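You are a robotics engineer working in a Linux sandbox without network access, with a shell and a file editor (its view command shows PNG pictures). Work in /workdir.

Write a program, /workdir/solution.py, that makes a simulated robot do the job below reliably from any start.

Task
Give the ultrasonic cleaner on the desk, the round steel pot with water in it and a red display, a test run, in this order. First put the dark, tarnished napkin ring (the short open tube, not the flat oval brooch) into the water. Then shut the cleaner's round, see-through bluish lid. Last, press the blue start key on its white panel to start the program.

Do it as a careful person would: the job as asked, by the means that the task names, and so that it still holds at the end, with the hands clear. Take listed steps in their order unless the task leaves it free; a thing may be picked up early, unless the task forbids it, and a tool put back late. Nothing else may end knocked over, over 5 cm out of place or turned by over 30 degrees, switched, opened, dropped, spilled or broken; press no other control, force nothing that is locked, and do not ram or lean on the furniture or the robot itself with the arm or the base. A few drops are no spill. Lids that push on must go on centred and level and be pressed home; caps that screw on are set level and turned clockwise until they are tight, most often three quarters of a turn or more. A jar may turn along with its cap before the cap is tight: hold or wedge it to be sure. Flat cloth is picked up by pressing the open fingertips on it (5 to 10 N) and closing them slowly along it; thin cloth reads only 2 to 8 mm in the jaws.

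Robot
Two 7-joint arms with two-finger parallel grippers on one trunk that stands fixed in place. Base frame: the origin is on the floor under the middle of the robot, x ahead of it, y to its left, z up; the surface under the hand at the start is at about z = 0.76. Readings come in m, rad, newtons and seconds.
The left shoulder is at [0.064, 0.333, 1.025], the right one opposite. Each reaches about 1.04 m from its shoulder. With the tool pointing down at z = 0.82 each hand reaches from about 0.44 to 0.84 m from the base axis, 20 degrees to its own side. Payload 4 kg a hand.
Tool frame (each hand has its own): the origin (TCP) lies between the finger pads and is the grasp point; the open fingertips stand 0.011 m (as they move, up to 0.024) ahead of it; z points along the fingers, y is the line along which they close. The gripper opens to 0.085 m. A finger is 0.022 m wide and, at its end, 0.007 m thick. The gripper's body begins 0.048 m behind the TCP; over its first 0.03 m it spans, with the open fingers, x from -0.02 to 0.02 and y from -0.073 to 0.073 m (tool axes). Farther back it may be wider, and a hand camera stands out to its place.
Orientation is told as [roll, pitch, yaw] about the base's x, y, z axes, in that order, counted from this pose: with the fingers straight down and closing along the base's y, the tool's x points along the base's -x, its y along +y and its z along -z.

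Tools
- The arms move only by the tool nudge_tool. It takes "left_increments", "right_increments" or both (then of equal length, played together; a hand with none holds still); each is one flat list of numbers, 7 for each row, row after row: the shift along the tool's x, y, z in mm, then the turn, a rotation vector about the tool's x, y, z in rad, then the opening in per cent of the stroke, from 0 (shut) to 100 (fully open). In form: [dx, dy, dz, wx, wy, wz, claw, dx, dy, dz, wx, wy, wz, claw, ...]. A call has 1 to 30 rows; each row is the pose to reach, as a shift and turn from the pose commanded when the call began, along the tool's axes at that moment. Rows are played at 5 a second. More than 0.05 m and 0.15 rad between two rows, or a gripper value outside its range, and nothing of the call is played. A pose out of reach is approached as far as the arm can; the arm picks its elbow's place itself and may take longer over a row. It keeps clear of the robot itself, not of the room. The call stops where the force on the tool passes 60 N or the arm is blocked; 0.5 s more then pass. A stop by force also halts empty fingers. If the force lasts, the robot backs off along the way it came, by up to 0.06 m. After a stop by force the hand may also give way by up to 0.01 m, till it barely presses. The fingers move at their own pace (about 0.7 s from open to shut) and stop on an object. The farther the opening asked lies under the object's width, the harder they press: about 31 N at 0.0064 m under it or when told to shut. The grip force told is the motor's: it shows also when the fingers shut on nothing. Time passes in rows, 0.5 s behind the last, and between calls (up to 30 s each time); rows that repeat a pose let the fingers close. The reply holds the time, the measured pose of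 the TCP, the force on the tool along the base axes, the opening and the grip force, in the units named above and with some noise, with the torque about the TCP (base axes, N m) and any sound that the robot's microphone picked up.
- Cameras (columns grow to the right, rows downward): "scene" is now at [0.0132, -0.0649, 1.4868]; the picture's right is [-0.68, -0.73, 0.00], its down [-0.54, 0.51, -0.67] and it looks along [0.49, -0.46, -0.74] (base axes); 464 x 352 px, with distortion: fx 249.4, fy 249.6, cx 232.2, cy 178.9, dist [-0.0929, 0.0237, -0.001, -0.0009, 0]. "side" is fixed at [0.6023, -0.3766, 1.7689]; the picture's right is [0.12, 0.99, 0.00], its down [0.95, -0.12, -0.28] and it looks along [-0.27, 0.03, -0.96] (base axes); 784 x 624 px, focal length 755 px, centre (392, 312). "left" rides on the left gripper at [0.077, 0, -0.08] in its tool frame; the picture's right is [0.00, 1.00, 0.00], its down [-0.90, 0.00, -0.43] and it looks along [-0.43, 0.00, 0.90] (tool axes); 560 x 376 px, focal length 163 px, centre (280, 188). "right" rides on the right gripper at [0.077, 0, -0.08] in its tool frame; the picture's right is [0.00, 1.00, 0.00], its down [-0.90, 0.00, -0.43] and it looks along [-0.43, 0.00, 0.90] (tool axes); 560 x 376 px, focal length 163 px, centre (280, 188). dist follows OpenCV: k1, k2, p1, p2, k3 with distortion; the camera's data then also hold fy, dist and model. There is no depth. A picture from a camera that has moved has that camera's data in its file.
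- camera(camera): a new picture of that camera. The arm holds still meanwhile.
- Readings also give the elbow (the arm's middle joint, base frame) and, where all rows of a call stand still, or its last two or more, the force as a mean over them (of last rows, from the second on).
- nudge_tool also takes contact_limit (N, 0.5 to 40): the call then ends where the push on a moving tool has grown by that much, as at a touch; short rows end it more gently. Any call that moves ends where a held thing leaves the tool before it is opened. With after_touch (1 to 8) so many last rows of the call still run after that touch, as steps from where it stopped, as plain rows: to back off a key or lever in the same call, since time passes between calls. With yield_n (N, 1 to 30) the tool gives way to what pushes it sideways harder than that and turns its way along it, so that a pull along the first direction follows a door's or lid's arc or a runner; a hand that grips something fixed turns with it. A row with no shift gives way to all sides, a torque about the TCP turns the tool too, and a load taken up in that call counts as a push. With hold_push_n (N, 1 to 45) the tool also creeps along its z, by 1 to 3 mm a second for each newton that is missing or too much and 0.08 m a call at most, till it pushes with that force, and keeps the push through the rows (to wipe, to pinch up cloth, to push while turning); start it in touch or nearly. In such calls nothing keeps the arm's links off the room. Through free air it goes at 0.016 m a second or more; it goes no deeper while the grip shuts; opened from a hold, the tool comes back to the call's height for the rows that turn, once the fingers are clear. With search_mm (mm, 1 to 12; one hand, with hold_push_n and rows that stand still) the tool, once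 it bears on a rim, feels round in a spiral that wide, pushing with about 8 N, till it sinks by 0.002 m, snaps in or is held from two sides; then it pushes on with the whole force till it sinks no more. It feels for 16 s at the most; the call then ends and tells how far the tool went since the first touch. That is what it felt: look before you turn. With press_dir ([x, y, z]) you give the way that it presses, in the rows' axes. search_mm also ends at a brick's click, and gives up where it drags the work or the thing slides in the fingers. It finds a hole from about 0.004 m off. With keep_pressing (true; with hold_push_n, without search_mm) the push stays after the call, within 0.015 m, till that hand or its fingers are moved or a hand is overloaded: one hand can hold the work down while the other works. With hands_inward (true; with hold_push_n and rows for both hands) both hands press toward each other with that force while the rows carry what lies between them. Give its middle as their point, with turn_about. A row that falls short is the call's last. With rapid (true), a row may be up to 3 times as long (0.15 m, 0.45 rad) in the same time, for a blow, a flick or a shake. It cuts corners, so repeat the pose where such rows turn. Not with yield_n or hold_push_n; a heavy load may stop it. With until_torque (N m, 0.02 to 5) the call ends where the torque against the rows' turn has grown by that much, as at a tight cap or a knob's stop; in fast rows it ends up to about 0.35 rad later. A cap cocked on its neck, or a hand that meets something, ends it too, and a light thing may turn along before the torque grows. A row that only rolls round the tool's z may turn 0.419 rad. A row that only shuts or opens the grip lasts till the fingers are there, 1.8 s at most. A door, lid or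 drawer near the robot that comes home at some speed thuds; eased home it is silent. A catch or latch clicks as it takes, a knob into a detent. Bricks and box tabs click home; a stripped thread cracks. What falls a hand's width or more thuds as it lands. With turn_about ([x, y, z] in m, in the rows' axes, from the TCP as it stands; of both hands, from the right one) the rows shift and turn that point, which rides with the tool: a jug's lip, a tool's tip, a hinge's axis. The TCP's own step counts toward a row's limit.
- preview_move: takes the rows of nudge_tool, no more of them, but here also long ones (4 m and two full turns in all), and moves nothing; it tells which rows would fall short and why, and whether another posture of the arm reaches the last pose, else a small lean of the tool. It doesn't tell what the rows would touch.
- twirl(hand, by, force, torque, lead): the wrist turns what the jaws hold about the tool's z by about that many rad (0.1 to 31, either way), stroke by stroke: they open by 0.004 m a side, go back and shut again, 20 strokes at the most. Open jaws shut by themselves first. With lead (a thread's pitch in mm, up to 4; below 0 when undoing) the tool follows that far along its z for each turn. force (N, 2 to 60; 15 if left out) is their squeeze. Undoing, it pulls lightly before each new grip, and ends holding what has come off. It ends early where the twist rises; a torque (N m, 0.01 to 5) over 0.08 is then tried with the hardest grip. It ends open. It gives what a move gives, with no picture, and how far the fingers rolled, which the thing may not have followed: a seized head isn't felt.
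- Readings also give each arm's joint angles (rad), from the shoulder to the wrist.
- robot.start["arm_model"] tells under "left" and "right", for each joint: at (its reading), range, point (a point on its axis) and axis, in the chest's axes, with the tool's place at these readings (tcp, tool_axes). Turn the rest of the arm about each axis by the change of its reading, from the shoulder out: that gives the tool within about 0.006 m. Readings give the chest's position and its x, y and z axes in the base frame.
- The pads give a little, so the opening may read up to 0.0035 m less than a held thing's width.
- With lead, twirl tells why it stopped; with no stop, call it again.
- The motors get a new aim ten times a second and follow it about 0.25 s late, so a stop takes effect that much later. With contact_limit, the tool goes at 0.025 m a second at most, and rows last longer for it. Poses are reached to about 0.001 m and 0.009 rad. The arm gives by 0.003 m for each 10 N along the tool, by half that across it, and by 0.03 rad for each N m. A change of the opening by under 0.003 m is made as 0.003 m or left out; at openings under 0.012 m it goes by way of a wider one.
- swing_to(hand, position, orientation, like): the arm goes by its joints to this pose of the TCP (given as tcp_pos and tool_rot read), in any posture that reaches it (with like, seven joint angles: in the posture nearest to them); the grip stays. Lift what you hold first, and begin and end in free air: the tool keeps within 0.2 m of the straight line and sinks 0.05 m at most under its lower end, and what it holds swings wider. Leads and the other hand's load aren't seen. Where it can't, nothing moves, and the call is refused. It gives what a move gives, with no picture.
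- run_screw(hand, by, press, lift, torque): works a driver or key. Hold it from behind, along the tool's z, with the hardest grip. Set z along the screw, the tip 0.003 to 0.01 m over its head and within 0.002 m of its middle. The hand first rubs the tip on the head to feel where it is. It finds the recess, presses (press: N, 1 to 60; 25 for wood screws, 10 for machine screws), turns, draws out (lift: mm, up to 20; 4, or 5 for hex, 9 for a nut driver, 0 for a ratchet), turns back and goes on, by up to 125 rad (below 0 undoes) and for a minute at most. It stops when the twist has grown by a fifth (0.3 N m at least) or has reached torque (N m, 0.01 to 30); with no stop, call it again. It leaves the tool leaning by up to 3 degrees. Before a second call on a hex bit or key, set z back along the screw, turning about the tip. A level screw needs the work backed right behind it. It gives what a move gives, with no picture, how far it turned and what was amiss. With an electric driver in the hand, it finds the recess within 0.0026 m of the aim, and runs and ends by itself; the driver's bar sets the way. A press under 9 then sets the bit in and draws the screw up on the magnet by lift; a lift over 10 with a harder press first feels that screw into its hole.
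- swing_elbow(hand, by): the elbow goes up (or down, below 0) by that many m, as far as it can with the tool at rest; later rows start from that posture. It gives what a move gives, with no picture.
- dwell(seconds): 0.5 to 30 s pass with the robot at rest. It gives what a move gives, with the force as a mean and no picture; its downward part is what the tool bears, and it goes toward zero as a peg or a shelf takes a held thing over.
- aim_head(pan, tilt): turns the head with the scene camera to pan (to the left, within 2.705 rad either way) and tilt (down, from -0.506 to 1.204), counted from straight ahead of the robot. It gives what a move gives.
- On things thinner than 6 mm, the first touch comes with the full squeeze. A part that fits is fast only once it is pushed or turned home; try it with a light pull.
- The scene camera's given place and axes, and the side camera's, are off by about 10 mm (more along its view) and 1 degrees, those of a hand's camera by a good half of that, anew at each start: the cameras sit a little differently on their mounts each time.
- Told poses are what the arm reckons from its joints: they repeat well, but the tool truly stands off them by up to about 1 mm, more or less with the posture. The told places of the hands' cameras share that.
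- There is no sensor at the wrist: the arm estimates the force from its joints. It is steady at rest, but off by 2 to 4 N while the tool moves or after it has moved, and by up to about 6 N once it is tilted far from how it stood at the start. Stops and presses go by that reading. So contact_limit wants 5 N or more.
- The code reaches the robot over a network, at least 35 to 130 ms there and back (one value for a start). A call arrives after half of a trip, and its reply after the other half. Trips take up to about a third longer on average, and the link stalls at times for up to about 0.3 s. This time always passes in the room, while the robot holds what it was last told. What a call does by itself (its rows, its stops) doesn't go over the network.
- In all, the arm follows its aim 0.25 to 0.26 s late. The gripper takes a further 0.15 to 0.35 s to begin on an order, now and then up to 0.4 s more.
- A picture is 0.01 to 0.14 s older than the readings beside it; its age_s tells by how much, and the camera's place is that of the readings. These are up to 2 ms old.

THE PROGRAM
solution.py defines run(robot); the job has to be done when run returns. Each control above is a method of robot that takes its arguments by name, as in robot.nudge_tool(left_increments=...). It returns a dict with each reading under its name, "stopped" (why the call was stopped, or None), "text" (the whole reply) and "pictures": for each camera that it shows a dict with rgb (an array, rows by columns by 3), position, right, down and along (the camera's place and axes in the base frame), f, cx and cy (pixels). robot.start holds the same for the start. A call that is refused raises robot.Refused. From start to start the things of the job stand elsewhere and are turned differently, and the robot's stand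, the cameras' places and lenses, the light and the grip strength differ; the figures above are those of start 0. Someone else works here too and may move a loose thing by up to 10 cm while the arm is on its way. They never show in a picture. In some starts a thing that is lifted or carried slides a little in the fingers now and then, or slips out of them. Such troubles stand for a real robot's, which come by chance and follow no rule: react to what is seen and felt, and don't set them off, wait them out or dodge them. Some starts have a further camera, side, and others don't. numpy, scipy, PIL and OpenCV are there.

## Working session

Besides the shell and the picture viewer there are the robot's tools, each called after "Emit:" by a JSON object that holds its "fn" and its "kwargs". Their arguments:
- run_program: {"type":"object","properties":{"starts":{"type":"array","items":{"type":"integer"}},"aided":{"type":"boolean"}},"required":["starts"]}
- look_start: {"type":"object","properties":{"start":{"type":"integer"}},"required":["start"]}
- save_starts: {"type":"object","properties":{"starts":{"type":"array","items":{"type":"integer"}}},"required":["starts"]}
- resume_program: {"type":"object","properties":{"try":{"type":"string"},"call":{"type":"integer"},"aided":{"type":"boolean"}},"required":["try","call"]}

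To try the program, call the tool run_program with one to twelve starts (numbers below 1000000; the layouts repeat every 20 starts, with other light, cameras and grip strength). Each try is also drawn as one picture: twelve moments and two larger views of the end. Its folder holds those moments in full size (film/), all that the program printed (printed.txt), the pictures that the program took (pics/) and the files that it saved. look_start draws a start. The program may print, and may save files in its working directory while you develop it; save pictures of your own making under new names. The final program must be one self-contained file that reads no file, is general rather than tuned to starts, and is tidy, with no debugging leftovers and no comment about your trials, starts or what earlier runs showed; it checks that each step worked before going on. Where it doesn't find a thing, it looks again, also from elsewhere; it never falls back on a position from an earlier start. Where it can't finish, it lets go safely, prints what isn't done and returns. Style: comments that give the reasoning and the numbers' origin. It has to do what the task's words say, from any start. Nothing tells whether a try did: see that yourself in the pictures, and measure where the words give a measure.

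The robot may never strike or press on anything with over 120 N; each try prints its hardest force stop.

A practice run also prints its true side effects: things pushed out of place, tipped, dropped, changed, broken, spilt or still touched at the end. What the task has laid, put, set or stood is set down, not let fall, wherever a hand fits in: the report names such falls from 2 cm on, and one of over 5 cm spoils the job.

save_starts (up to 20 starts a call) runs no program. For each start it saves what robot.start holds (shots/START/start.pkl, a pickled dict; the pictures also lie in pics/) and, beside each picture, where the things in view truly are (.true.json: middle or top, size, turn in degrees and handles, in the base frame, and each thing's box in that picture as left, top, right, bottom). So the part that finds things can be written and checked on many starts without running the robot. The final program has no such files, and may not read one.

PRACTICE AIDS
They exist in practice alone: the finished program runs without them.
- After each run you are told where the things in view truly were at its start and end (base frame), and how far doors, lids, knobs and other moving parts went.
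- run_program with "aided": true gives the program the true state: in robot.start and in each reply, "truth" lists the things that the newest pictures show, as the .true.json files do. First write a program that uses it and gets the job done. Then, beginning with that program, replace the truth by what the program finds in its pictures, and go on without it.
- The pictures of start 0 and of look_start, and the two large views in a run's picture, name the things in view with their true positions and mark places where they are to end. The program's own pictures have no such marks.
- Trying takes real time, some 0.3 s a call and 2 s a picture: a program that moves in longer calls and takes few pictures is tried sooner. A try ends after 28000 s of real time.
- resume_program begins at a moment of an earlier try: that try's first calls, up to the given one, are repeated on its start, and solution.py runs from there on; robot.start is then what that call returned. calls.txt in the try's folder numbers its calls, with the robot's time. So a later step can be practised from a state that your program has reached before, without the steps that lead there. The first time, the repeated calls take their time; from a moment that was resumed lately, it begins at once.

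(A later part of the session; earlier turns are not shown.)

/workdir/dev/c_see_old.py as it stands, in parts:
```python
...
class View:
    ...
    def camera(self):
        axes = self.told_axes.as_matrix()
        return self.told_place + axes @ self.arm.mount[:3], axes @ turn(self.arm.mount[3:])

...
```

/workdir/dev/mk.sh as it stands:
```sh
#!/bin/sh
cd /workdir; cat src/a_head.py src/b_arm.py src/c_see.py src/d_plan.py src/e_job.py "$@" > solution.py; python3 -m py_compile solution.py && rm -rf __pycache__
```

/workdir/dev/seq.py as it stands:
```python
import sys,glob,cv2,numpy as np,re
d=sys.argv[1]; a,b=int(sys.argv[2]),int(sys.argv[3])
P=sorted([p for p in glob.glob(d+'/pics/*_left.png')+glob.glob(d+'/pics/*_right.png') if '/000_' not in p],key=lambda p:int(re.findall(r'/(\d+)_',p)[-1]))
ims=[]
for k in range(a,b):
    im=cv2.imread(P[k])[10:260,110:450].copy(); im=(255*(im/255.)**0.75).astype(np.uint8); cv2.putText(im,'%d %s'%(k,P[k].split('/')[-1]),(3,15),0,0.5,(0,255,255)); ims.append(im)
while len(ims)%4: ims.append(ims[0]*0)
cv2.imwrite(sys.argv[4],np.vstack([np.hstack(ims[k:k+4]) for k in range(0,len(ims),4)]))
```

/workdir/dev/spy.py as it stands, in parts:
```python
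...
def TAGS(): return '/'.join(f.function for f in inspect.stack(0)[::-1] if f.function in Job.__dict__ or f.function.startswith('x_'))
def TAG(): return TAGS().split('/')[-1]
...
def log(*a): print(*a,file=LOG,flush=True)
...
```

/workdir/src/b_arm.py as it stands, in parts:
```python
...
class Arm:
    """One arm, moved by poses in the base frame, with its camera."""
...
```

Emit:
{"fn": "run_program", "kwargs": {"starts": [200,201,202,203,204,205,206,207,208,209,210,211]}}

```text
start 200: the program ran to its end; ended at 189 s after 98 calls; force stops 0; side effects: none; picture: runs/022_start200/film.png
truly, at the start (base frame, m): napkin ring middle [0.543, -0.248, 0.773], turned -71.0 degrees; ultrasonic bath top [0.46, -0.474, 0.825], turned -180.0 degrees; ultrasonic cleaner lid middle [0.46, -0.559, 0.954], turned to 105.0 degrees (shut 0.0, open 105.0); ultrasonic cleaner start key middle [0.428, -0.396, 0.823], slid to -0.0 (shut 0.0, open 0.003); silver cleaner cap middle [0.315, -0.394, 0.881], turned -180.0 degrees; silver cleaner bottle middle [0.315, -0.394, 0.823], turned -180.0 degrees; ultrasonic cleaner middle [0.46, -0.457, 0.823], turned -180.0 degrees; ultrasonic cleaner plug middle [0.46, -0.662, 0.827], turned -180.0 degrees
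truly, at the end (base frame, m): napkin ring middle [0.449, -0.467, 0.838], turned -36.0 degrees; ultrasonic bath top [0.461, -0.475, 0.825], turned -179.0 degrees; ultrasonic cleaner lid middle [0.461, -0.472, 0.89], turned to -0.0 degrees (shut 0.0, open 105.0); ultrasonic cleaner start key middle [0.428, -0.397, 0.823], slid to -0.0 (shut 0.0, open 0.003); silver cleaner cap middle [0.315, -0.394, 0.881], turned -180.0 degrees; silver cleaner bottle middle [0.315, -0.394, 0.823], turned -180.0 degrees; brooch middle [0.4, -0.274, 0.767], turned 90.0 degrees; ultrasonic cleaner middle [0.461, -0.458, 0.823], turned -179.0 degrees
truly, parts that move: ultrasonic cleaner lid turns from 0 (shut) to 105 (open) degrees: 105 at the start, -0 to 105 on the way, -0 at the end; ultrasonic cleaner start key slides from 0 (shut) to 3 (open) mm: -0 at the start, -0 to 2.3 on the way, -0 at the end; telephone key erase slides from 0 (shut) to 3 (open) mm: -0 at the start, -0 to -0 on the way, -0 at the end; telephone key nine slides from 0 (shut) to 3 (open) mm: -0 at the start, -0 to -0 on the way, -0 at the end; telephone key six slides from 0 (shut) to 3 (open) mm: -0 at the start, -0 to -0 on the way, -0 at the end; telephone key zero slides from 0 (shut) to 3 (open) mm: -0 at the start, -0 to -0 on the way, -0 at the end; desk right side top drawer slides from 0 (shut) to 449 (open) mm: 0 at the start, 0 to 0 on the way, 0 at the end
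The ring is in the water, the lid is shut and the cleaner is running.

start 201: the program ran to its end; ended at 244 s after 111 calls; force stops 0; side effects: none; picture: runs/022_start201/film.png
truly, at the start (base frame, m): napkin ring middle [0.595, -0.025, 0.773], turned -124.0 degrees; ultrasonic bath top [0.731, -0.081, 0.825], turned -135.0 degrees; ultrasonic cleaner lid middle [0.791, -0.141, 0.954], turned to 105.0 degrees (shut 0.0, open 105.0); ultrasonic cleaner start key middle [0.653, -0.048, 0.823], slid to -0.0 (shut 0.0, open 0.003); silver cleaner cap middle [0.572, -0.127, 0.881], turned -135.0 degrees; brooch middle [0.547, 0.018, 0.767], turned 135.0 degrees; silver cleaner bottle middle [0.572, -0.127, 0.823], turned -135.0 degrees
truly, at the end (base frame, m): napkin ring middle [0.725, -0.091, 0.838], turned -100.0 degrees; ultrasonic bath top [0.73, -0.079, 0.825], turned -136.0 degrees; ultrasonic cleaner lid middle [0.728, -0.077, 0.89], turned to -0.0 degrees (shut 0.0, open 105.0); ultrasonic cleaner start key middle [0.653, -0.045, 0.823], slid to -0.0 (shut 0.0, open 0.003); silver cleaner cap middle [0.572, -0.127, 0.881], turned -135.0 degrees; silver cleaner bottle middle [0.572, -0.127, 0.823], turned -135.0 degrees
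truly, parts that move: ultrasonic cleaner lid turns from 0 (shut) to 105 (open) degrees: 105 at the start, -0 to 105 on the way, -0 at the end; ultrasonic cleaner start key slides from 0 (shut) to 3 (open) mm: -0 at the start, -0 to 2.1 on the way, -0 at the end; desk right side top drawer slides from 0 (shut) to 449 (open) mm: 0 at the start, 0 to 0 on the way, 0 at the end
The ring could not be taken where it was seen; looking again.
The ring is in the water, the lid is shut and the cleaner is running.

start 202: the program ran to its end; ended at 297 s after 147 calls; force stops 0; side effects: none; picture: runs/022_start202/film.png
truly, at the start (base frame, m): napkin ring middle [0.703, 0.335, 0.773], turned -149.0 degrees; ultrasonic bath top [0.731, -0.01, 0.825], turned -135.0 degrees; ultrasonic cleaner lid middle [0.791, -0.07, 0.954], turned to 105.0 degrees (shut 0.0, open 105.0); ultrasonic cleaner start key middle [0.653, 0.023, 0.823], slid to -0.0 (shut 0.0, open 0.003); silver cleaner cap middle [0.572, -0.056, 0.881], turned -135.0 degrees; silver cleaner bottle middle [0.572, -0.056, 0.823], turned -135.0 degrees; brooch middle [0.547, 0.089, 0.767], turned 135.0 degrees; ultrasonic cleaner middle [0.719, 0.002, 0.823], turned -135.0 degrees
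truly, at the end (base frame, m): napkin ring middle [0.731, -0.01, 0.838], turned -96.0 degrees; ultrasonic bath top [0.73, -0.009, 0.825], turned -134.0 degrees; ultrasonic cleaner lid middle [0.729, -0.008, 0.89], turned to -0.0 degrees (shut 0.0, open 105.0); ultrasonic cleaner start key middle [0.652, 0.022, 0.823], slid to -0.0 (shut 0.0, open 0.003); silver cleaner cap middle [0.572, -0.056, 0.881], turned -135.0 degrees; silver cleaner bottle middle [0.572, -0.056, 0.823], turned -135.0 degrees
truly, parts that move: ultrasonic cleaner lid turns from 0 (shut) to 105 (open) degrees: 105 at the start, -0 to 105 on the way, -0 at the end; ultrasonic cleaner start key slides from 0 (shut) to 3 (open) mm: -0 at the start, -0 to 2.5 on the way, -0 at the end; telephone key erase slides from 0 (shut) to 3 (open) mm: -0 at the start, -0 to -0 on the way, -0 at the end; telephone key nine slides from 0 (shut) to 3 (open) mm: -0 at the start, -0 to -0 on the way, -0 at the end; telephone key six slides from 0 (shut) to 3 (open) mm: -0 at the start, -0 to -0 on the way, -0 at the end; telephone key zero slides from 0 (shut) to 3 (open) mm: -0 at the start, -0 to -0 on the way, -0 at the end; telephone key three slides from 0 (shut) to 3 (open) mm: -0 at the start, -0 to -0 on the way, -0 at the end; telephone key eight slides from 0 (shut) to 3 (open) mm: -0 at the start, -0 to -0 on the way, -0 at the end
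The ring has slipped out of the fingers.
The ring is in the water, the lid is shut and the cleaner is running.

start 203: the program ran to its end; ended at 251 s after 116 calls; force stops 0; side effects: none; picture: runs/022_start203/film.png
truly, at the start (base frame, m): napkin ring middle [0.567, 0.298, 0.773], turned 101.0 degrees; ultrasonic bath top [0.696, -0.045, 0.825], turned -135.0 degrees; ultrasonic cleaner lid middle [0.756, -0.105, 0.954], turned to 105.0 degrees (shut 0.0, open 105.0); ultrasonic cleaner start key middle [0.618, -0.013, 0.823], slid to -0.0 (shut 0.0, open 0.003); silver cleaner cap middle [0.537, -0.091, 0.881], turned -135.0 degrees; silver cleaner bottle middle [0.537, -0.091, 0.823], turned -135.0 degrees; brooch middle [0.512, 0.054, 0.767], turned 135.0 degrees
truly, at the end (base frame, m): napkin ring middle [0.692, -0.051, 0.838], turned 16.0 degrees; ultrasonic bath top [0.696, -0.045, 0.825], turned -134.0 degrees; ultrasonic cleaner lid middle [0.695, -0.044, 0.89], turned to -0.0 degrees (shut 0.0, open 105.0); ultrasonic cleaner start key middle [0.618, -0.013, 0.823], slid to -0.0 (shut 0.0, open 0.003); silver cleaner cap middle [0.537, -0.091, 0.881], turned -135.0 degrees; silver cleaner bottle middle [0.537, -0.091, 0.823], turned -135.0 degrees
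truly, parts that move: ultrasonic cleaner lid turns from 0 (shut) to 105 (open) degrees: 105 at the start, -0 to 105 on the way, -0 at the end; ultrasonic cleaner start key slides from 0 (shut) to 3 (open) mm: -0 at the start, -0 to 1.6 on the way, -0 at the end; telephone key erase slides from 0 (shut) to 3 (open) mm: -0 at the start, -0 to -0 on the way, -0 at the end; telephone key nine slides from 0 (shut) to 3 (open) mm: -0 at the start, -0 to -0 on the way, -0 at the end; telephone key six slides from 0 (shut) to 3 (open) mm: -0 at the start, -0 to -0 on the way, -0 at the end; telephone key zero slides from 0 (shut) to 3 (open) mm: -0 at the start, -0 to -0 on the way, -0 at the end; telephone key three slides from 0 (shut) to 3 (open) mm: -0 at the start, -0 to -0 on the way, -0 at the end; desk right side top drawer slides from 0 (shut) to 449 (open) mm: 0 at the start, 0 to 0 on the way, 0 at the end
The ring is in the water, the lid is shut and the cleaner is running.

start 204: the program ran to its end; ended at 249 s after 115 calls; force stops 0; side effects: none; picture: runs/022_start204/film.png
truly, at the start (base frame, m): napkin ring middle [0.458, 0.113, 0.773], turned 127.0 degrees; ultrasonic bath top [0.731, -0.01, 0.825], turned -135.0 degrees; ultrasonic cleaner lid middle [0.791, -0.07, 0.954], turned to 105.0 degrees (shut 0.0, open 105.0); ultrasonic cleaner start key middle [0.653, 0.023, 0.823], slid to -0.0 (shut 0.0, open 0.003); silver cleaner cap middle [0.572, -0.056, 0.881], turned -135.0 degrees; silver cleaner bottle middle [0.572, -0.056, 0.823], turned -135.0 degrees; brooch middle [0.547, 0.089, 0.767], turned 135.0 degrees; ultrasonic cleaner middle [0.719, 0.002, 0.823], turned -135.0 degrees
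truly, at the end (base frame, m): napkin ring middle [0.732, -0.01, 0.839], turned 60.0 degrees; ultrasonic bath top [0.731, -0.01, 0.825], turned -135.0 degrees; ultrasonic cleaner lid middle [0.73, -0.008, 0.89], turned to -0.0 degrees (shut 0.0, open 105.0); ultrasonic cleaner start key middle [0.653, 0.022, 0.823], slid to -0.0 (shut 0.0, open 0.003); silver cleaner cap middle [0.572, -0.056, 0.881], turned -135.0 degrees; silver cleaner bottle middle [0.572, -0.056, 0.823], turned -135.0 degrees
truly, parts that move: ultrasonic cleaner lid turns from 0 (shut) to 105 (open) degrees: 105 at the start, -0 to 105 on the way, -0 at the end; ultrasonic cleaner start key slides from 0 (shut) to 3 (open) mm: -0 at the start, -0 to 2.6 on the way, -0 at the end; telephone key erase slides from 0 (shut) to 3 (open) mm: -0 at the start, -0 to -0 on the way, -0 at the end; telephone key nine slides from 0 (shut) to 3 (open) mm: -0 at the start, -0 to -0 on the way, -0 at the end; telephone key six slides from 0 (shut) to 3 (open) mm: -0 at the start, -0 to -0 on the way, -0 at the end; telephone key zero slides from 0 (shut) to 3 (open) mm: -0 at the start, -0 to -0 on the way, -0 at the end; telephone key three slides from 0 (shut) to 3 (open) mm: -0 at the start, -0 to -0 on the way, -0 at the end; desk right side top drawer slides from 0 (shut) to 449 (open) mm: 0 at the start, 0 to 0 on the way, 0 at the end
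The ring is in the water, the lid is shut and the cleaner is running.

start 205: the program ran to its end; ended at 248 s after 116 calls; force stops 0; side effects: none; picture: runs/022_start205/film.png
truly, at the start (base frame, m): napkin ring middle [0.389, 0.181, 0.773], turned 42.0 degrees; ultrasonic bath top [0.696, -0.045, 0.825], turned -135.0 degrees; ultrasonic cleaner lid middle [0.756, -0.105, 0.954], turned to 105.0 degrees (shut 0.0, open 105.0); ultrasonic cleaner start key middle [0.618, -0.013, 0.823], slid to -0.0 (shut 0.0, open 0.003); silver cleaner cap middle [0.537, -0.091, 0.881], turned -135.0 degrees
truly, at the end (base frame, m): napkin ring middle [0.691, -0.049, 0.838], turned -10.0 degrees; ultrasonic bath top [0.697, -0.045, 0.825], turned -134.0 degrees; ultrasonic cleaner lid middle [0.695, -0.044, 0.89], turned to -0.0 degrees (shut 0.0, open 105.0); ultrasonic cleaner start key middle [0.619, -0.014, 0.823], slid to -0.0 (shut 0.0, open 0.003); silver cleaner cap middle [0.537, -0.091, 0.881], turned -135.0 degrees; silver cleaner bottle middle [0.537, -0.091, 0.823], turned -135.0 degrees
truly, parts that move: ultrasonic cleaner lid turns from 0 (shut) to 105 (open) degrees: 105 at the start, -0 to 105 on the way, -0 at the end; ultrasonic cleaner start key slides from 0 (shut) to 3 (open) mm: -0 at the start, -0 to 2.1 on the way, -0 at the end; telephone key three slides from 0 (shut) to 3 (open) mm: -0 at the start, -0 to -0 on the way, -0 at the end; telephone key two slides from 0 (shut) to 3 (open) mm: -0 at the start, -0 to -0 on the way, -0 at the end; telephone key play slides from 0 (shut) to 3 (open) mm: -0 at the start, -0 to -0 on the way, -0 at the end; desk right side top drawer slides from 0 (shut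) to 449 (open) mm: 0 at the start, 0 to 0 on the way, 0 at the end
The ring is in the water, the lid is shut and the cleaner is running.

start 206: the program ran to its end; ended at 252 s after 113 calls; force stops 0; side effects: none; picture: runs/022_start206/film.png
truly, at the start (base frame, m): napkin ring middle [0.784, 0.087, 0.773], turned 28.0 degrees; ultrasonic bath top [0.696, -0.045, 0.825], turned -135.0 degrees; ultrasonic cleaner lid middle [0.756, -0.105, 0.954], turned to 105.0 degrees (shut 0.0, open 105.0); ultrasonic cleaner start key middle [0.618, -0.013, 0.823], slid to -0.0 (shut 0.0, open 0.003); silver cleaner cap middle [0.537, -0.091, 0.881], turned -135.0 degrees; silver cleaner bottle middle [0.537, -0.091, 0.823], turned -135.0 degrees
truly, at the end (base frame, m): napkin ring middle [0.692, -0.041, 0.838], turned -59.0 degrees; ultrasonic bath top [0.696, -0.045, 0.825], turned -135.0 degrees; ultrasonic cleaner lid middle [0.695, -0.044, 0.89], turned to -0.0 degrees (shut 0.0, open 105.0); ultrasonic cleaner start key middle [0.618, -0.013, 0.823], slid to -0.0 (shut 0.0, open 0.003); silver cleaner cap middle [0.537, -0.091, 0.881], turned -135.0 degrees; silver cleaner bottle middle [0.537, -0.091, 0.823], turned -135.0 degrees
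truly, parts that move: ultrasonic cleaner lid turns from 0 (shut) to 105 (open) degrees: 105 at the start, -0 to 105 on the way, -0 at the end; ultrasonic cleaner start key slides from 0 (shut) to 3 (open) mm: -0 at the start, -0 to 1.4 on the way, -0 at the end; telephone key erase slides from 0 (shut) to 3 (open) mm: -0 at the start, -0 to -0 on the way, -0 at the end; telephone key nine slides from 0 (shut) to 3 (open) mm: -0 at the start, -0 to -0 on the way, -0 at the end; telephone key six slides from 0 (shut) to 3 (open) mm: -0 at the start, -0 to -0 on the way, -0 at the end; telephone key zero slides from 0 (shut) to 3 (open) mm: -0 at the start, -0 to -0 on the way, -0 at the end; telephone key three slides from 0 (shut) to 3 (open) mm: -0 at the start, -0 to -0 on the way, -0 at the end; telephone key eight slides from 0 (shut) to 3 (open) mm: -0 at the start, -0 to -0 on the way, -0 at the end
The ring is in the water, the lid is shut and the cleaner is running.

start 207: the program ran to its end; ended at 194 s after 100 calls; force stops 0; side effects: none; picture: runs/022_start207/film.png
truly, at the start (base frame, m): napkin ring middle [0.469, -0.108, 0.773], turned -35.0 degrees; ultrasonic bath top [0.46, -0.474, 0.825], turned -180.0 degrees; ultrasonic cleaner lid middle [0.46, -0.559, 0.954], turned to 105.0 degrees (shut 0.0, open 105.0); ultrasonic cleaner start key middle [0.428, -0.396, 0.823], slid to -0.0 (shut 0.0, open 0.003); silver cleaner cap middle [0.315, -0.394, 0.881], turned -180.0 degrees; silver cleaner bottle middle [0.315, -0.394, 0.823], turned -180.0 degrees; ultrasonic cleaner plug middle [0.46, -0.662, 0.827], turned -180.0 degrees; ultrasonic cleaner middle [0.46, -0.457, 0.823], turned -180.0 degrees; ultrasonic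 cleaner cord middle [0.454, -0.598, 0.769]; brooch middle [0.4, -0.274, 0.767], turned 90.0 degrees
truly, at the end (base frame, m): napkin ring middle [0.449, -0.468, 0.838], turned 9.0 degrees; ultrasonic bath top [0.461, -0.474, 0.825], turned -180.0 degrees; ultrasonic cleaner lid middle [0.461, -0.472, 0.89], turned to -0.0 degrees (shut 0.0, open 105.0); ultrasonic cleaner start key middle [0.428, -0.396, 0.823], slid to -0.0 (shut 0.0, open 0.003); silver cleaner cap middle [0.315, -0.394, 0.881], turned -180.0 degrees; brooch middle [0.4, -0.274, 0.767], turned 90.0 degrees; silver cleaner bottle middle [0.315, -0.394, 0.823], turned -180.0 degrees; ultrasonic cleaner middle [0.46, -0.458, 0.823], turned -180.0 degrees
truly, parts that move: ultrasonic cleaner lid turns from 0 (shut) to 105 (open) degrees: 105 at the start, -0 to 105 on the way, -0 at the end; ultrasonic cleaner start key slides from 0 (shut) to 3 (open) mm: -0 at the start, -0 to 2.6 on the way, -0 at the end; telephone key erase slides from 0 (shut) to 3 (open) mm: -0 at the start, -0 to -0 on the way, -0 at the end; telephone key nine slides from 0 (shut) to 3 (open) mm: -0 at the start, -0 to -0 on the way, -0 at the end; telephone key six slides from 0 (shut) to 3 (open) mm: -0 at the start, -0 to -0 on the way, -0 at the end; telephone key zero slides from 0 (shut) to 3 (open) mm: -0 at the start, -0 to -0 on the way, -0 at the end; desk right side top drawer slides from 0 (shut) to 449 (open) mm: 0 at the start, 0 to 0 on the way, 0 at the end
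The ring is in the water, the lid is shut and the cleaner is running.

start 208: the program ran to its end; ended at 241 s after 114 calls; force stops 0; side effects: none; picture: runs/022_start208/film.png
truly, at the start (base frame, m): napkin ring middle [0.743, 0.23, 0.773], turned -58.0 degrees; ultrasonic bath top [0.731, -0.01, 0.825], turned -135.0 degrees; ultrasonic cleaner lid middle [0.791, -0.07, 0.954], turned to 105.0 degrees (shut 0.0, open 105.0); ultrasonic cleaner start key middle [0.653, 0.023, 0.823], slid to -0.0 (shut 0.0, open 0.003); silver cleaner cap middle [0.572, -0.056, 0.881], turned -135.0 degrees; silver cleaner bottle middle [0.572, -0.056, 0.823], turned -135.0 degrees
truly, at the end (base frame, m): napkin ring middle [0.732, -0.01, 0.838], turned 161.0 degrees; ultrasonic bath top [0.731, -0.01, 0.825], turned -135.0 degrees; ultrasonic cleaner lid middle [0.73, -0.008, 0.89], turned to -0.0 degrees (shut 0.0, open 105.0); ultrasonic cleaner start key middle [0.653, 0.022, 0.823], slid to -0.0 (shut 0.0, open 0.003); silver cleaner cap middle [0.572, -0.056, 0.881], turned -135.0 degrees; silver cleaner bottle middle [0.572, -0.056, 0.823], turned -135.0 degrees
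truly, parts that move: ultrasonic cleaner lid turns from 0 (shut) to 105 (open) degrees: 105 at the start, -0 to 105 on the way, -0 at the end; ultrasonic cleaner start key slides from 0 (shut) to 3 (open) mm: -0 at the start, -0 to 2.4 on the way, -0 at the end; telephone key erase slides from 0 (shut) to 3 (open) mm: -0 at the start, -0 to -0 on the way, -0 at the end; telephone key nine slides from 0 (shut) to 3 (open) mm: -0 at the start, -0 to -0 on the way, -0 at the end; telephone key six slides from 0 (shut) to 3 (open) mm: -0 at the start, -0 to -0 on the way, -0 at the end; telephone key zero slides from 0 (shut) to 3 (open) mm: -0 at the start, -0 to -0 on the way, -0 at the end; telephone key three slides from 0 (shut) to 3 (open) mm: -0 at the start, -0 to -0 on the way, -0 at the end; telephone key eight slides from 0 (shut) to 3 (open) mm: -0 at the start, -0 to -0 on the way, -0 at the end
The ring is in the water, the lid is shut and the cleaner is running.

start 209: the program ran to its end; ended at 209 s after 117 calls; force stops 0; side effects: none; picture: runs/022_start209/film.png
truly, at the start (base frame, m): napkin ring middle [0.507, -0.224, 0.773], turned 78.0 degrees; ultrasonic bath top [0.46, -0.474, 0.825], turned 180.0 degrees; ultrasonic cleaner lid middle [0.46, -0.559, 0.954], turned to 105.0 degrees (shut 0.0, open 105.0); ultrasonic cleaner start key middle [0.428, -0.396, 0.823], slid to -0.0 (shut 0.0, open 0.003); silver cleaner cap middle [0.315, -0.394, 0.881], turned 180.0 degrees; ultrasonic cleaner plug middle [0.46, -0.662, 0.827], turned -180.0 degrees; ultrasonic cleaner middle [0.46, -0.458, 0.823], turned 180.0 degrees; silver cleaner bottle middle [0.315, -0.394, 0.823], turned 180.0 degrees; ultrasonic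 cleaner cord middle [0.454, -0.599, 0.769]; brooch middle [0.4, -0.274, 0.767], turned 90.0 degrees
truly, at the end (base frame, m): napkin ring middle [0.455, -0.487, 0.838], turned 49.0 degrees; ultrasonic bath top [0.461, -0.474, 0.825], turned -179.0 degrees; ultrasonic cleaner lid middle [0.461, -0.471, 0.89], turned to -0.0 degrees (shut 0.0, open 105.0); ultrasonic cleaner start key middle [0.428, -0.396, 0.823], slid to -0.0 (shut 0.0, open 0.003); silver cleaner cap middle [0.315, -0.394, 0.881], turned 180.0 degrees; brooch middle [0.4, -0.274, 0.767], turned 90.0 degrees; silver cleaner bottle middle [0.315, -0.394, 0.823], turned 180.0 degrees; ultrasonic cleaner middle [0.46, -0.457, 0.823], turned -179.0 degrees
truly, parts that move: ultrasonic cleaner lid turns from 0 (shut) to 105 (open) degrees: 105 at the start, -0 to 105 on the way, -0 at the end; ultrasonic cleaner start key slides from 0 (shut) to 3 (open) mm: -0 at the start, -0 to 2.2 on the way, -0 at the end; telephone key erase slides from 0 (shut) to 3 (open) mm: -0 at the start, -0 to -0 on the way, -0 at the end; telephone key nine slides from 0 (shut) to 3 (open) mm: -0 at the start, -0 to -0 on the way, -0 at the end; telephone key six slides from 0 (shut) to 3 (open) mm: -0 at the start, -0 to -0 on the way, -0 at the end; telephone key zero slides from 0 (shut) to 3 (open) mm: -0 at the start, -0 to -0 on the way, -0 at the end; desk right side top drawer slides from 0 (shut) to 449 (open) mm: 0 at the start, 0 to 0 on the way, 0 at the end
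The ring could not be taken where it was seen; looking again.
The ring is in the water, the lid is shut and the cleaner is running.

start 210: the program ran to its end; ended at 197 s after 101 calls; force stops 0; side effects: none; picture: runs/022_start210/film.png
truly, at the start (base frame, m): napkin ring middle [0.528, -0.095, 0.773], turned -89.0 degrees; ultrasonic bath top [0.46, -0.474, 0.825], turned 180.0 degrees; ultrasonic cleaner lid middle [0.46, -0.559, 0.954], turned to 105.0 degrees (shut 0.0, open 105.0); ultrasonic cleaner start key middle [0.428, -0.396, 0.823], slid to -0.0 (shut 0.0, open 0.003); silver cleaner cap middle [0.315, -0.394, 0.881], turned 180.0 degrees; silver cleaner bottle middle [0.315, -0.394, 0.823], turned 180.0 degrees; ultrasonic cleaner middle [0.46, -0.458, 0.823], turned 180.0 degrees; ultrasonic cleaner plug middle [0.46, -0.662, 0.827], turned -180.0 degrees
truly, at the end (base frame, m): napkin ring middle [0.449, -0.466, 0.838], turned -90.0 degrees; ultrasonic bath top [0.461, -0.473, 0.825], turned -180.0 degrees; ultrasonic cleaner lid middle [0.461, -0.471, 0.89], turned to -0.0 degrees (shut 0.0, open 105.0); ultrasonic cleaner start key middle [0.428, -0.395, 0.823], slid to -0.0 (shut 0.0, open 0.003); silver cleaner cap middle [0.315, -0.394, 0.881], turned 180.0 degrees; brooch middle [0.4, -0.274, 0.767], turned 90.0 degrees; silver cleaner bottle middle [0.315, -0.394, 0.823], turned 180.0 degrees; ultrasonic cleaner middle [0.461, -0.456, 0.823], turned -180.0 degrees
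truly, parts that move: ultrasonic cleaner lid turns from 0 (shut) to 105 (open) degrees: 105 at the start, -0 to 105 on the way, -0 at the end; ultrasonic cleaner start key slides from 0 (shut) to 3 (open) mm: -0 at the start, -0 to 2.6 on the way, -0 at the end; telephone key erase slides from 0 (shut) to 3 (open) mm: -0 at the start, -0 to -0 on the way, -0 at the end; telephone key nine slides from 0 (shut) to 3 (open) mm: -0 at the start, -0 to -0 on the way, -0 at the end; telephone key six slides from 0 (shut) to 3 (open) mm: -0 at the start, -0 to -0 on the way, -0 at the end; telephone key zero slides from 0 (shut) to 3 (open) mm: -0 at the start, -0 to -0 on the way, -0 at the end; desk right side top drawer slides from 0 (shut) to 449 (open) mm: 0 at the start, 0 to 0 on the way, 0 at the end
The ring is in the water, the lid is shut and the cleaner is running.

start 211: the program ran to its end; ended at 252 s after 117 calls; force stops 0; side effects: none; picture: runs/022_start211/film.png
truly, at the start (base frame, m): napkin ring middle [0.37, 0.165, 0.773], turned -137.0 degrees; ultrasonic bath top [0.696, -0.045, 0.825], turned -135.0 degrees; ultrasonic cleaner lid middle [0.756, -0.105, 0.954], turned to 105.0 degrees (shut 0.0, open 105.0); ultrasonic cleaner start key middle [0.618, -0.013, 0.823], slid to -0.0 (shut 0.0, open 0.003); silver cleaner cap middle [0.537, -0.091, 0.881], turned -135.0 degrees; brooch middle [0.512, 0.054, 0.767], turned 135.0 degrees; silver cleaner bottle middle [0.537, -0.091, 0.823], turned -135.0 degrees
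truly, at the end (base frame, m): napkin ring middle [0.373, 0.169, 0.773], turned -145.0 degrees; ultrasonic bath top [0.696, -0.045, 0.825], turned -135.0 degrees; ultrasonic cleaner lid middle [0.756, -0.105, 0.954], turned to 105.0 degrees (shut 0.0, open 105.0); ultrasonic cleaner start key middle [0.618, -0.013, 0.823], slid to -0.0 (shut 0.0, open 0.003); silver cleaner cap middle [0.537, -0.091, 0.881], turned -135.0 degrees; silver cleaner bottle middle [0.537, -0.091, 0.823], turned -135.0 degrees
truly, parts that move: ultrasonic cleaner lid turns from 0 (shut) to 105 (open) degrees: 105 at the start, 105 to 105 on the way, 105 at the end; ultrasonic cleaner start key slides from 0 (shut) to 3 (open) mm: -0 at the start, -0 to -0 on the way, -0 at the end; telephone key erase slides from 0 (shut) to 3 (open) mm: -0 at the start, -0 to -0 on the way, -0 at the end; telephone key nine slides from 0 (shut) to 3 (open) mm: -0 at the start, -0 to -0 on the way, -0 at the end; telephone key six slides from 0 (shut) to 3 (open) mm: -0 at the start, -0 to -0 on the way, -0 at the end; telephone key zero slides from 0 (shut) to 3 (open) mm: -0 at the start, -0 to -0 on the way, -0 at the end; telephone key three slides from 0 (shut) to 3 (open) mm: -0 at the start, -0 to -0 on the way, -0 at the end; desk right side top drawer slides from 0 (shut) to 449 (open) mm: 0 at the start, 0 to 0 on the way, 0 at the end
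Stopped, as the ring could not be lowered into the pot. Not done: put the ring into the water, shut the lid, start the program.
```

```bash
cd /workdir; awk '{printf "%s ", substr($4,1,1)}' runs/022_start211/calls.txt; echo; python3 dev/seq.py runs/022_start211 20 32 dev/m1.png
```

```text
s s c s s c s c s c s s s c s c s c s c s s c s s c s s c s s s s s c s c s s c s c s s c s s c s s c s c s c n s s c n n n n n s s s s c n n n s c s c s s c s s s c n n n s c s c s s c s s s c n n n s c s c s s c s s s n n n n n s s 
```

View /workdir/dev/m1.png

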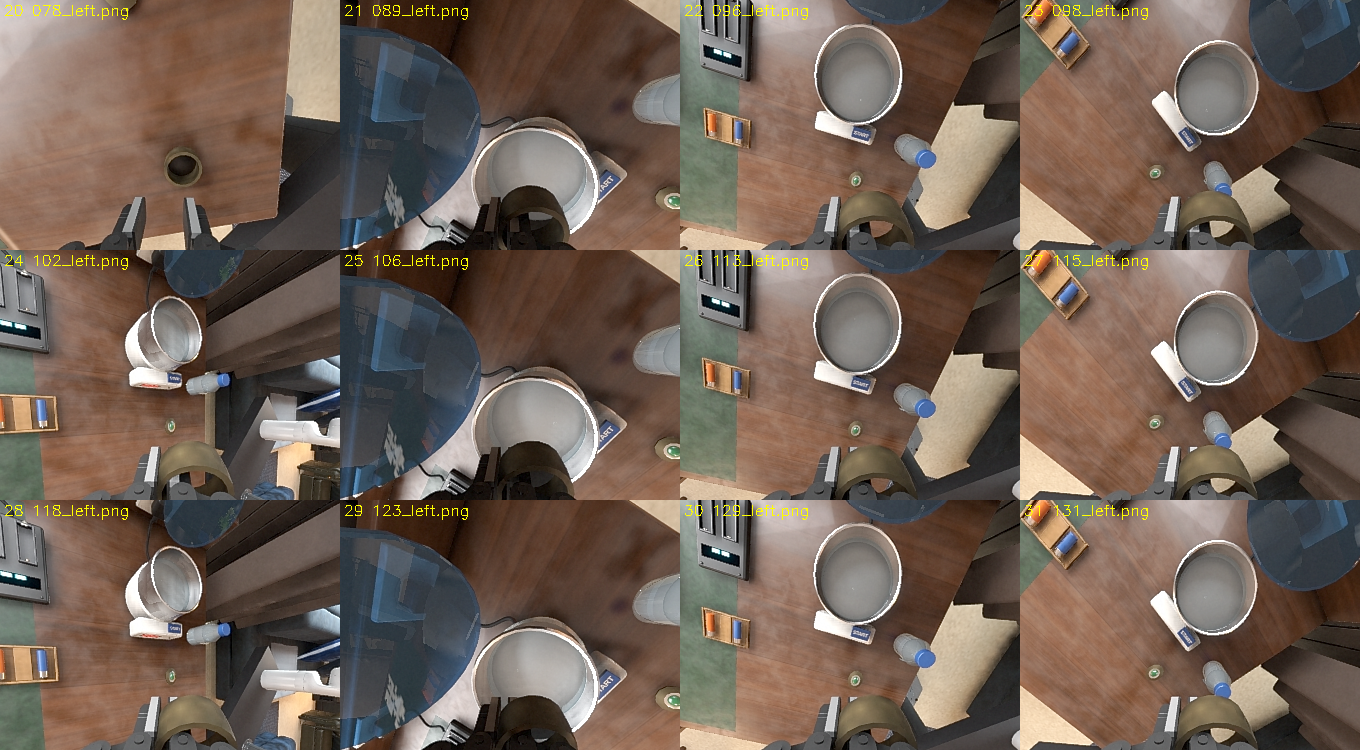

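```bash
cd /workdir && cat > dev/x6.py <<'E'

# ---- dev only: log every call of lower
_play=Arm.play
def x_play(self,poses,**o):
    r=_play(self,poses,**o)
    if 'lower' in TAGS() or 'pick' in TAGS(): log('   play',TAG(),'aim z %.1f at %.1f'%(1e3*poses[-1][0][2],1e3*self.pos[2]),'F',np.array(r[self.hand+'_ft_force']),'grip',r[self.hand+'_grip_force'],'open %.1f'%(1e3*self.opening),(r['stopped'] or '')[:90],TRUTH.get('napkin ring',{}).get('centre'))
    return r
Arm.play=x_play
E
dev/mk.sh dev/spy.py dev/x6.py
```

```text
(no output)
```

Emit:
{"fn": "run_program", "kwargs": {"starts": [211], "aided": true}}

```text
start 211: the program ran to its end; ended at 253 s after 116 calls; force stops 0; side effects: none; picture: runs/023_start211/film.png
truly, at the start (base frame, m): napkin ring middle [0.37, 0.165, 0.773], turned -137.0 degrees; ultrasonic bath top [0.696, -0.045, 0.825], turned -135.0 degrees; ultrasonic cleaner lid middle [0.756, -0.105, 0.954], turned to 105.0 degrees (shut 0.0, open 105.0); ultrasonic cleaner start key middle [0.618, -0.013, 0.823], slid to -0.0 (shut 0.0, open 0.003); silver cleaner cap middle [0.537, -0.091, 0.881], turned -135.0 degrees; brooch middle [0.512, 0.054, 0.767], turned 135.0 degrees; silver cleaner bottle middle [0.537, -0.091, 0.823], turned -135.0 degrees
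truly, at the end (base frame, m): napkin ring middle [0.691, -0.048, 0.838], turned -178.0 degrees; ultrasonic bath top [0.696, -0.045, 0.825], turned -135.0 degrees; ultrasonic cleaner lid middle [0.694, -0.044, 0.89], turned to -0.0 degrees (shut 0.0, open 105.0); ultrasonic cleaner start key middle [0.618, -0.013, 0.823], slid to -0.0 (shut 0.0, open 0.003); silver cleaner cap middle [0.537, -0.091, 0.881], turned -135.0 degrees; silver cleaner bottle middle [0.537, -0.091, 0.823], turned -135.0 degrees
truly, parts that move: ultrasonic cleaner lid turns from 0 (shut) to 105 (open) degrees: 105 at the start, -0 to 105 on the way, -0 at the end; ultrasonic cleaner start key slides from 0 (shut) to 3 (open) mm: -0 at the start, -0 to 1.7 on the way, -0 at the end; telephone key erase slides from 0 (shut) to 3 (open) mm: -0 at the start, -0 to -0 on the way, -0 at the end; telephone key nine slides from 0 (shut) to 3 (open) mm: -0 at the start, -0 to -0 on the way, -0 at the end; telephone key six slides from 0 (shut) to 3 (open) mm: -0 at the start, -0 to -0 on the way, -0 at the end; telephone key zero slides from 0 (shut) to 3 (open) mm: -0 at the start, -0 to -0 on the way, -0 at the end; telephone key three slides from 0 (shut) to 3 (open) mm: -0 at the start, -0 to -0 on the way, -0 at the end; desk right side top drawer slides from 0 (shut) to 449 (open) mm: 0 at the start, 0 to 0 on the way, 0 at the end
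   #111 [press_start/x_play] stopped in row 11 (right hand): the force on the tool changed by as mu ['heard: click']
The ring is in the water, the lid is shut and the cleaner is running.
```

```bash
cd /workdir && cat runs/023_start211/log.txt | cut -c1-230; grep -h "lower:" runs/01*/log.txt | awk '{print $5}' | sort -n | tr '\n' ' '
```

```text
9 fit_cleaner: 17/6 lid 105 shift [9.1 5.7] err [ 1.4 -0.9] 0.3
10 spot_rings: 2 tilt 0 (true 0) err [-1.  -2.1 -0.5] new=0 | 1 tilt 0 (true 0) err [ 654.3 -124.2   -0.5] new=0
16 fit_cleaner: 15/6 lid 105 shift [-0.5  1.3] err [0.9 0. ] 1.5
19 cheapest: take the ring left lean 0 twist -33 room 168.5 loc [376.5  55.2  32.5]
20 move_ring: 0.77 tilt 0 (true 0) err [-1.2 -1.4 -0.5]
   play x_play aim z 827.5 at 827.2 F [-1.7  1.1  0.9] grip 0.1 open 28.1  [0.37, 0.165, 0.773]
   play x_play aim z 792.5 at 792.6 F [ 0.1 -0.1  1.7] grip 0.0 open 28.1  [0.37, 0.165, 0.773]
20 grip: 0 -> 7.2
   play x_play aim z 813.7 at 813.5 F [-0.1  1.3  1.1] grip 42.1 open 7.2  [0.37, 0.165, 0.793]
20 cheapest: go into the pot left lean 9 twist -75 room 14.1 loc [ -8.9   0.  104.7]
21 fit_cleaner: 3/1 lid 105 shift [-2.4 -0. ] err [-1.6  0. ] 1.2
   play x_play aim z 884.7 at 884.9 F [ 0.3  0.8 -1.8] grip 42.6 open 6.8  [0.689, -0.048, 0.861]
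   #71 [x_play] touch []
   play x_play aim z 852.7 at 864.3 F [0.5 1.1 0.5] grip 42.3 open 6.8 stopped in row 15 (left hand): the force on the tool changed by as much as was asked; the  [0.69, -0.048, 0.841]
21 lower: True dz -0.4 open 6.8
22 ring_in_water: 1.00
25 fit_cleaner: 9/3 lid 105 shift [4.1 0.6] err [ 1.5 -0.6] 0.1
25 grip: 16 -> 17.5
28 fit_cleaner: 9/3 lid 0 shift [3.4 0.8] err [ 1.7 -0.2] 1.1
28 cheapest: press the start key right lean 32 twist 106 room 19.4 loc [84.3 35.  92.4]
28 grip: 0 -> 0.0
29 lamp_glow: -1.53
   #111 [press_start/x_play] stopped in row 11 (right hand): the force on the tool changed by as mu ['heard: click']
30 lamp_glow: 0.53
-8.4 -8.1 -3.0 -2.8 -2.5 -1.3 -0.7 -0.5 -0.4 -0.4 -0.3 -0.2 -0.2 -0.1 -0.1 -0.0 -0.0 0.0 1.4 1.7 1.7 1.8 3.3 4.5 4.5 4.8 
```

```bash
cd /workdir && sed -n 58,76p runs/022_start211/calls.txt | tr '\n' ';'; echo; sed -n 58,76p runs/023_start211/calls.txt | tr '\n' ';'; cat > solution.py <<'E'
def run(robot):
    s = robot.start
    print(s['stopped'], s['left_tcp_pos'], s['left_ft_force'], s['left_gripper_width'], s['left_grip_force'])
    print([(t['centre'], t.get('tilt')) for t in s.get('truth') or [] if t['name'] == 'napkin ring'])
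    raise SystemExit
E
```

```text
58 128.2 s swing_to;59 128.3 s camera;60 129.5 s nudge_tool;61 131.5 s nudge_tool;62 132.9 s nudge_tool;63 134.1 s nudge_tool;64 136.6 s nudge_tool;65 138.0 s swing_to;66 139.6 s swing_to;67 141.4 s swing_to;68 143.6 s swing_to;69 143.7 s camera;70 147.2 s nudge_tool;71 151.2 s nudge_tool;72 153.4 s nudge_tool;73 158.0 s swing_to;74 158.1 s camera;75 160.9 s swing_to;76 161.0 s camera;
58 127.9 s swing_to;59 128.0 s camera;60 129.2 s nudge_tool;61 131.2 s nudge_tool;62 132.6 s nudge_tool;63 133.8 s nudge_tool;64 136.5 s nudge_tool;65 137.9 s swing_to;66 139.5 s swing_to;67 141.3 s swing_to;68 143.5 s swing_to;69 143.6 s camera;70 147.2 s nudge_tool;71 150.8 s nudge_tool;72 152.0 s nudge_tool;73 153.6 s nudge_tool;74 155.5 s nudge_tool;75 160.0 s swing_to;76 160.1 s camera;
```

```bash
cd /workdir && cat > solution.py <<'E'
def run(robot):
    s = robot.start
    print(s['stopped'], s['left_tcp_pos'], s['left_ft_force'], s['left_gripper_width'], s['left_grip_force'])
    print([(t['centre'], t.get('tilt')) for t in s.get('truth') or [] if t['name'] == 'napkin ring'])
E
```

```text
(no output)
```

Emit:
{"fn": "resume_program", "kwargs": {"try": "022_start211", "call": 70, "aided": true}}

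```text
start 211: the program ran to its end; ended at 147 s after 0 calls; force stops 0; side effects: napkin ring is still touched; picture: runs/024_start211/film.png
truly, at the start (base frame, m): napkin ring middle [0.37, 0.165, 0.773], turned -137.0 degrees; ultrasonic bath top [0.696, -0.045, 0.825], turned -135.0 degrees; ultrasonic cleaner lid middle [0.756, -0.105, 0.954], turned to 105.0 degrees (shut 0.0, open 105.0); ultrasonic cleaner start key middle [0.618, -0.013, 0.823], slid to -0.0 (shut 0.0, open 0.003); silver cleaner cap middle [0.537, -0.091, 0.881], turned -135.0 degrees; brooch middle [0.512, 0.054, 0.767], turned 135.0 degrees; silver cleaner bottle middle [0.537, -0.091, 0.823], turned -135.0 degrees
truly, at the end (base frame, m): napkin ring middle [0.688, -0.046, 0.872], turned 172.0 degrees; ultrasonic bath top [0.696, -0.045, 0.825], turned -135.0 degrees; ultrasonic cleaner lid middle [0.756, -0.105, 0.954], turned to 105.0 degrees (shut 0.0, open 105.0); ultrasonic cleaner start key middle [0.618, -0.013, 0.823], slid to -0.0 (shut 0.0, open 0.003); ultrasonic cleaner middle [0.684, -0.034, 0.823], turned -135.0 degrees; ultrasonic cleaner cord middle [0.78, -0.138, 0.769]; silver cleaner cap middle [0.537, -0.091, 0.881], turned -135.0 degrees; ultrasonic cleaner plug middle [0.829, -0.178, 0.827], turned -135.0 degrees; silver cleaner bottle middle [0.537, -0.091, 0.823], turned -135.0 degrees; brooch middle [0.512, 0.054, 0.767], turned 135.0 degrees; cell charger middle [0.89, 0.128, 0.774], turned -135.0 degrees; rechargeable cell middle [0.747, 0.232, 0.77], turned -135.0 degrees; cell charger plug middle [1.013, 0.006, 0.827], turned -135.0 degrees; cell charger cord middle [0.982, 0.045, 0.769]; cell tray middle [0.767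, 0.252, 0.764], turned -135.0 degrees; rechargeable cell middle [0.788, 0.273, 0.77], turned -135.0 degrees
truly, parts that move: ultrasonic cleaner lid turns from 0 (shut) to 105 (open) degrees: 105 at the start, 105 to 105 on the way, 105 at the end; ultrasonic cleaner start key slides from 0 (shut) to 3 (open) mm: -0 at the start, -0 to -0 on the way, -0 at the end; telephone key erase slides from 0 (shut) to 3 (open) mm: -0 at the start, -0 to -0 on the way, -0 at the end; telephone key nine slides from 0 (shut) to 3 (open) mm: -0 at the start, -0 to -0 on the way, -0 at the end; telephone key six slides from 0 (shut) to 3 (open) mm: -0 at the start, -0 to -0 on the way, -0 at the end; telephone key zero slides from 0 (shut) to 3 (open) mm: -0 at the start, -0 to -0 on the way, -0 at the end; telephone key three slides from 0 (shut) to 3 (open) mm: -0 at the start, -0 to -0 on the way, -0 at the end; desk right side top drawer slides from 0 (shut) to 449 (open) mm: 0 at the start, 0 to 0 on the way, 0 at the end
None [0.7034, -0.0516, 0.8835] [1.6, 1.7, -0.9] 0.0068 41.4
[([0.688, -0.046, 0.872], 10)]
```

Emit:
{"fn": "resume_program", "kwargs": {"try": "022_start211", "call": 71, "aided": true}}

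```text
start 211: the program ran to its end; ended at 151 s after 0 calls; force stops 0; side effects: napkin ring is still touched; picture: runs/025_start211/film.png
truly, at the start (base frame, m): napkin ring middle [0.37, 0.165, 0.773], turned -137.0 degrees; ultrasonic bath top [0.696, -0.045, 0.825], turned -135.0 degrees; ultrasonic cleaner lid middle [0.756, -0.105, 0.954], turned to 105.0 degrees (shut 0.0, open 105.0); ultrasonic cleaner start key middle [0.618, -0.013, 0.823], slid to -0.0 (shut 0.0, open 0.003); silver cleaner cap middle [0.537, -0.091, 0.881], turned -135.0 degrees; brooch middle [0.512, 0.054, 0.767], turned 135.0 degrees; silver cleaner bottle middle [0.537, -0.091, 0.823], turned -135.0 degrees
truly, at the end (base frame, m): napkin ring middle [0.688, -0.046, 0.841], turned 172.0 degrees; ultrasonic bath top [0.696, -0.045, 0.825], turned -135.0 degrees; ultrasonic cleaner lid middle [0.756, -0.105, 0.954], turned to 105.0 degrees (shut 0.0, open 105.0); ultrasonic cleaner start key middle [0.618, -0.013, 0.823], slid to -0.0 (shut 0.0, open 0.003); ultrasonic cleaner middle [0.684, -0.034, 0.823], turned -135.0 degrees; ultrasonic cleaner cord middle [0.78, -0.138, 0.769]; ultrasonic cleaner plug middle [0.829, -0.178, 0.827], turned -135.0 degrees; silver cleaner cap middle [0.537, -0.091, 0.881], turned -135.0 degrees; silver cleaner bottle middle [0.537, -0.091, 0.823], turned -135.0 degrees; brooch middle [0.512, 0.054, 0.767], turned 135.0 degrees; cell charger middle [0.89, 0.128, 0.774], turned -135.0 degrees; rechargeable cell middle [0.747, 0.232, 0.77], turned -135.0 degrees; cell charger cord middle [0.982, 0.045, 0.769]; cell tray middle [0.767, 0.252, 0.764], turned -135.0 degrees; rechargeable cell middle [0.788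, 0.273, 0.77], turned -135.0 degrees; desk right side top drawer middle [0.558, 0.121, 0.553], slid to 0.0 (shut 0.0, open 0.449)
truly, parts that move: ultrasonic cleaner lid turns from 0 (shut) to 105 (open) degrees: 105 at the start, 105 to 105 on the way, 105 at the end; ultrasonic cleaner start key slides from 0 (shut) to 3 (open) mm: -0 at the start, -0 to -0 on the way, -0 at the end; desk right side top drawer slides from 0 (shut) to 449 (open) mm: 0 at the start, 0 to 0 on the way, 0 at the end
None [0.7036, -0.0519, 0.8519] [0.6, 0.6, 2.2] 0.0068 41.4
[([0.688, -0.046, 0.841], 9)]
```

```bash
cd /workdir && cat > solution.py <<'E'
def run(robot):
    s = robot.start
    print(s['stopped'], s['left_tcp_pos'], s['left_tool_rot'], s['left_ft_force'], s['left_gripper_width'], s['left_grip_force'])
    s = robot.camera(camera='left')
    print([(t['centre'], t.get('tilt')) for t in s.get('truth') or [] if t['name'] == 'napkin ring'])
E
```

```text
(no output)
```

Emit:
{"fn": "resume_program", "kwargs": {"try": "022_start211", "call": 64, "aided": true}}

```text
start 211: the program ran to its end; ended at 137 s after 1 calls; force stops 0; side effects: napkin ring is still touched; picture: runs/026_start211/film.png
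truly, at the start (base frame, m): napkin ring middle [0.37, 0.165, 0.773], turned -137.0 degrees; ultrasonic bath top [0.696, -0.045, 0.825], turned -135.0 degrees; ultrasonic cleaner lid middle [0.756, -0.105, 0.954], turned to 105.0 degrees (shut 0.0, open 105.0); ultrasonic cleaner start key middle [0.618, -0.013, 0.823], slid to -0.0 (shut 0.0, open 0.003); silver cleaner cap middle [0.537, -0.091, 0.881], turned -135.0 degrees; brooch middle [0.512, 0.054, 0.767], turned 135.0 degrees; silver cleaner bottle middle [0.537, -0.091, 0.823], turned -135.0 degrees
truly, at the end (base frame, m): napkin ring middle [0.369, 0.166, 0.936], turned -141.0 degrees; ultrasonic bath top [0.696, -0.045, 0.825], turned -135.0 degrees; ultrasonic cleaner lid middle [0.756, -0.105, 0.954], turned to 105.0 degrees (shut 0.0, open 105.0); ultrasonic cleaner start key middle [0.618, -0.013, 0.823], slid to -0.0 (shut 0.0, open 0.003); brooch middle [0.512, 0.054, 0.767], turned 135.0 degrees; silver cleaner cap middle [0.537, -0.091, 0.881], turned -135.0 degrees; silver cleaner bottle middle [0.537, -0.091, 0.823], turned -135.0 degrees; ultrasonic cleaner middle [0.684, -0.034, 0.823], turned -135.0 degrees; rechargeable cell middle [0.747, 0.232, 0.77], turned -135.0 degrees; cell tray middle [0.767, 0.252, 0.764], turned -135.0 degrees; desk right side top drawer middle [0.558, 0.121, 0.553], slid to 0.0 (shut 0.0, open 0.449)
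truly, parts that move: ultrasonic cleaner lid turns from 0 (shut) to 105 (open) degrees: 105 at the start, 105 to 105 on the way, 105 at the end; ultrasonic cleaner start key slides from 0 (shut) to 3 (open) mm: -0 at the start, -0 to -0 on the way, -0 at the end; telephone key erase slides from 0 (shut) to 3 (open) mm: -0 at the start, -0 to -0 on the way, -0 at the end; telephone key nine slides from 0 (shut) to 3 (open) mm: -0 at the start, -0 to -0 on the way, -0 at the end; telephone key six slides from 0 (shut) to 3 (open) mm: -0 at the start, -0 to -0 on the way, -0 at the end; telephone key zero slides from 0 (shut) to 3 (open) mm: -0 at the start, -0 to -0 on the way, -0 at the end; telephone key three slides from 0 (shut) to 3 (open) mm: -0 at the start, -0 to -0 on the way, -0 at the end; desk right side top drawer slides from 0 (shut) to 449 (open) mm: 0 at the start, 0 to 0 on the way, 0 at the end
None [0.3851, 0.1743, 0.9496] [0.0, 0.002, 2.129] [2.6, 1.6, -2.2] 0.0068 41.8
[([0.369, 0.166, 0.936], 0)]
```

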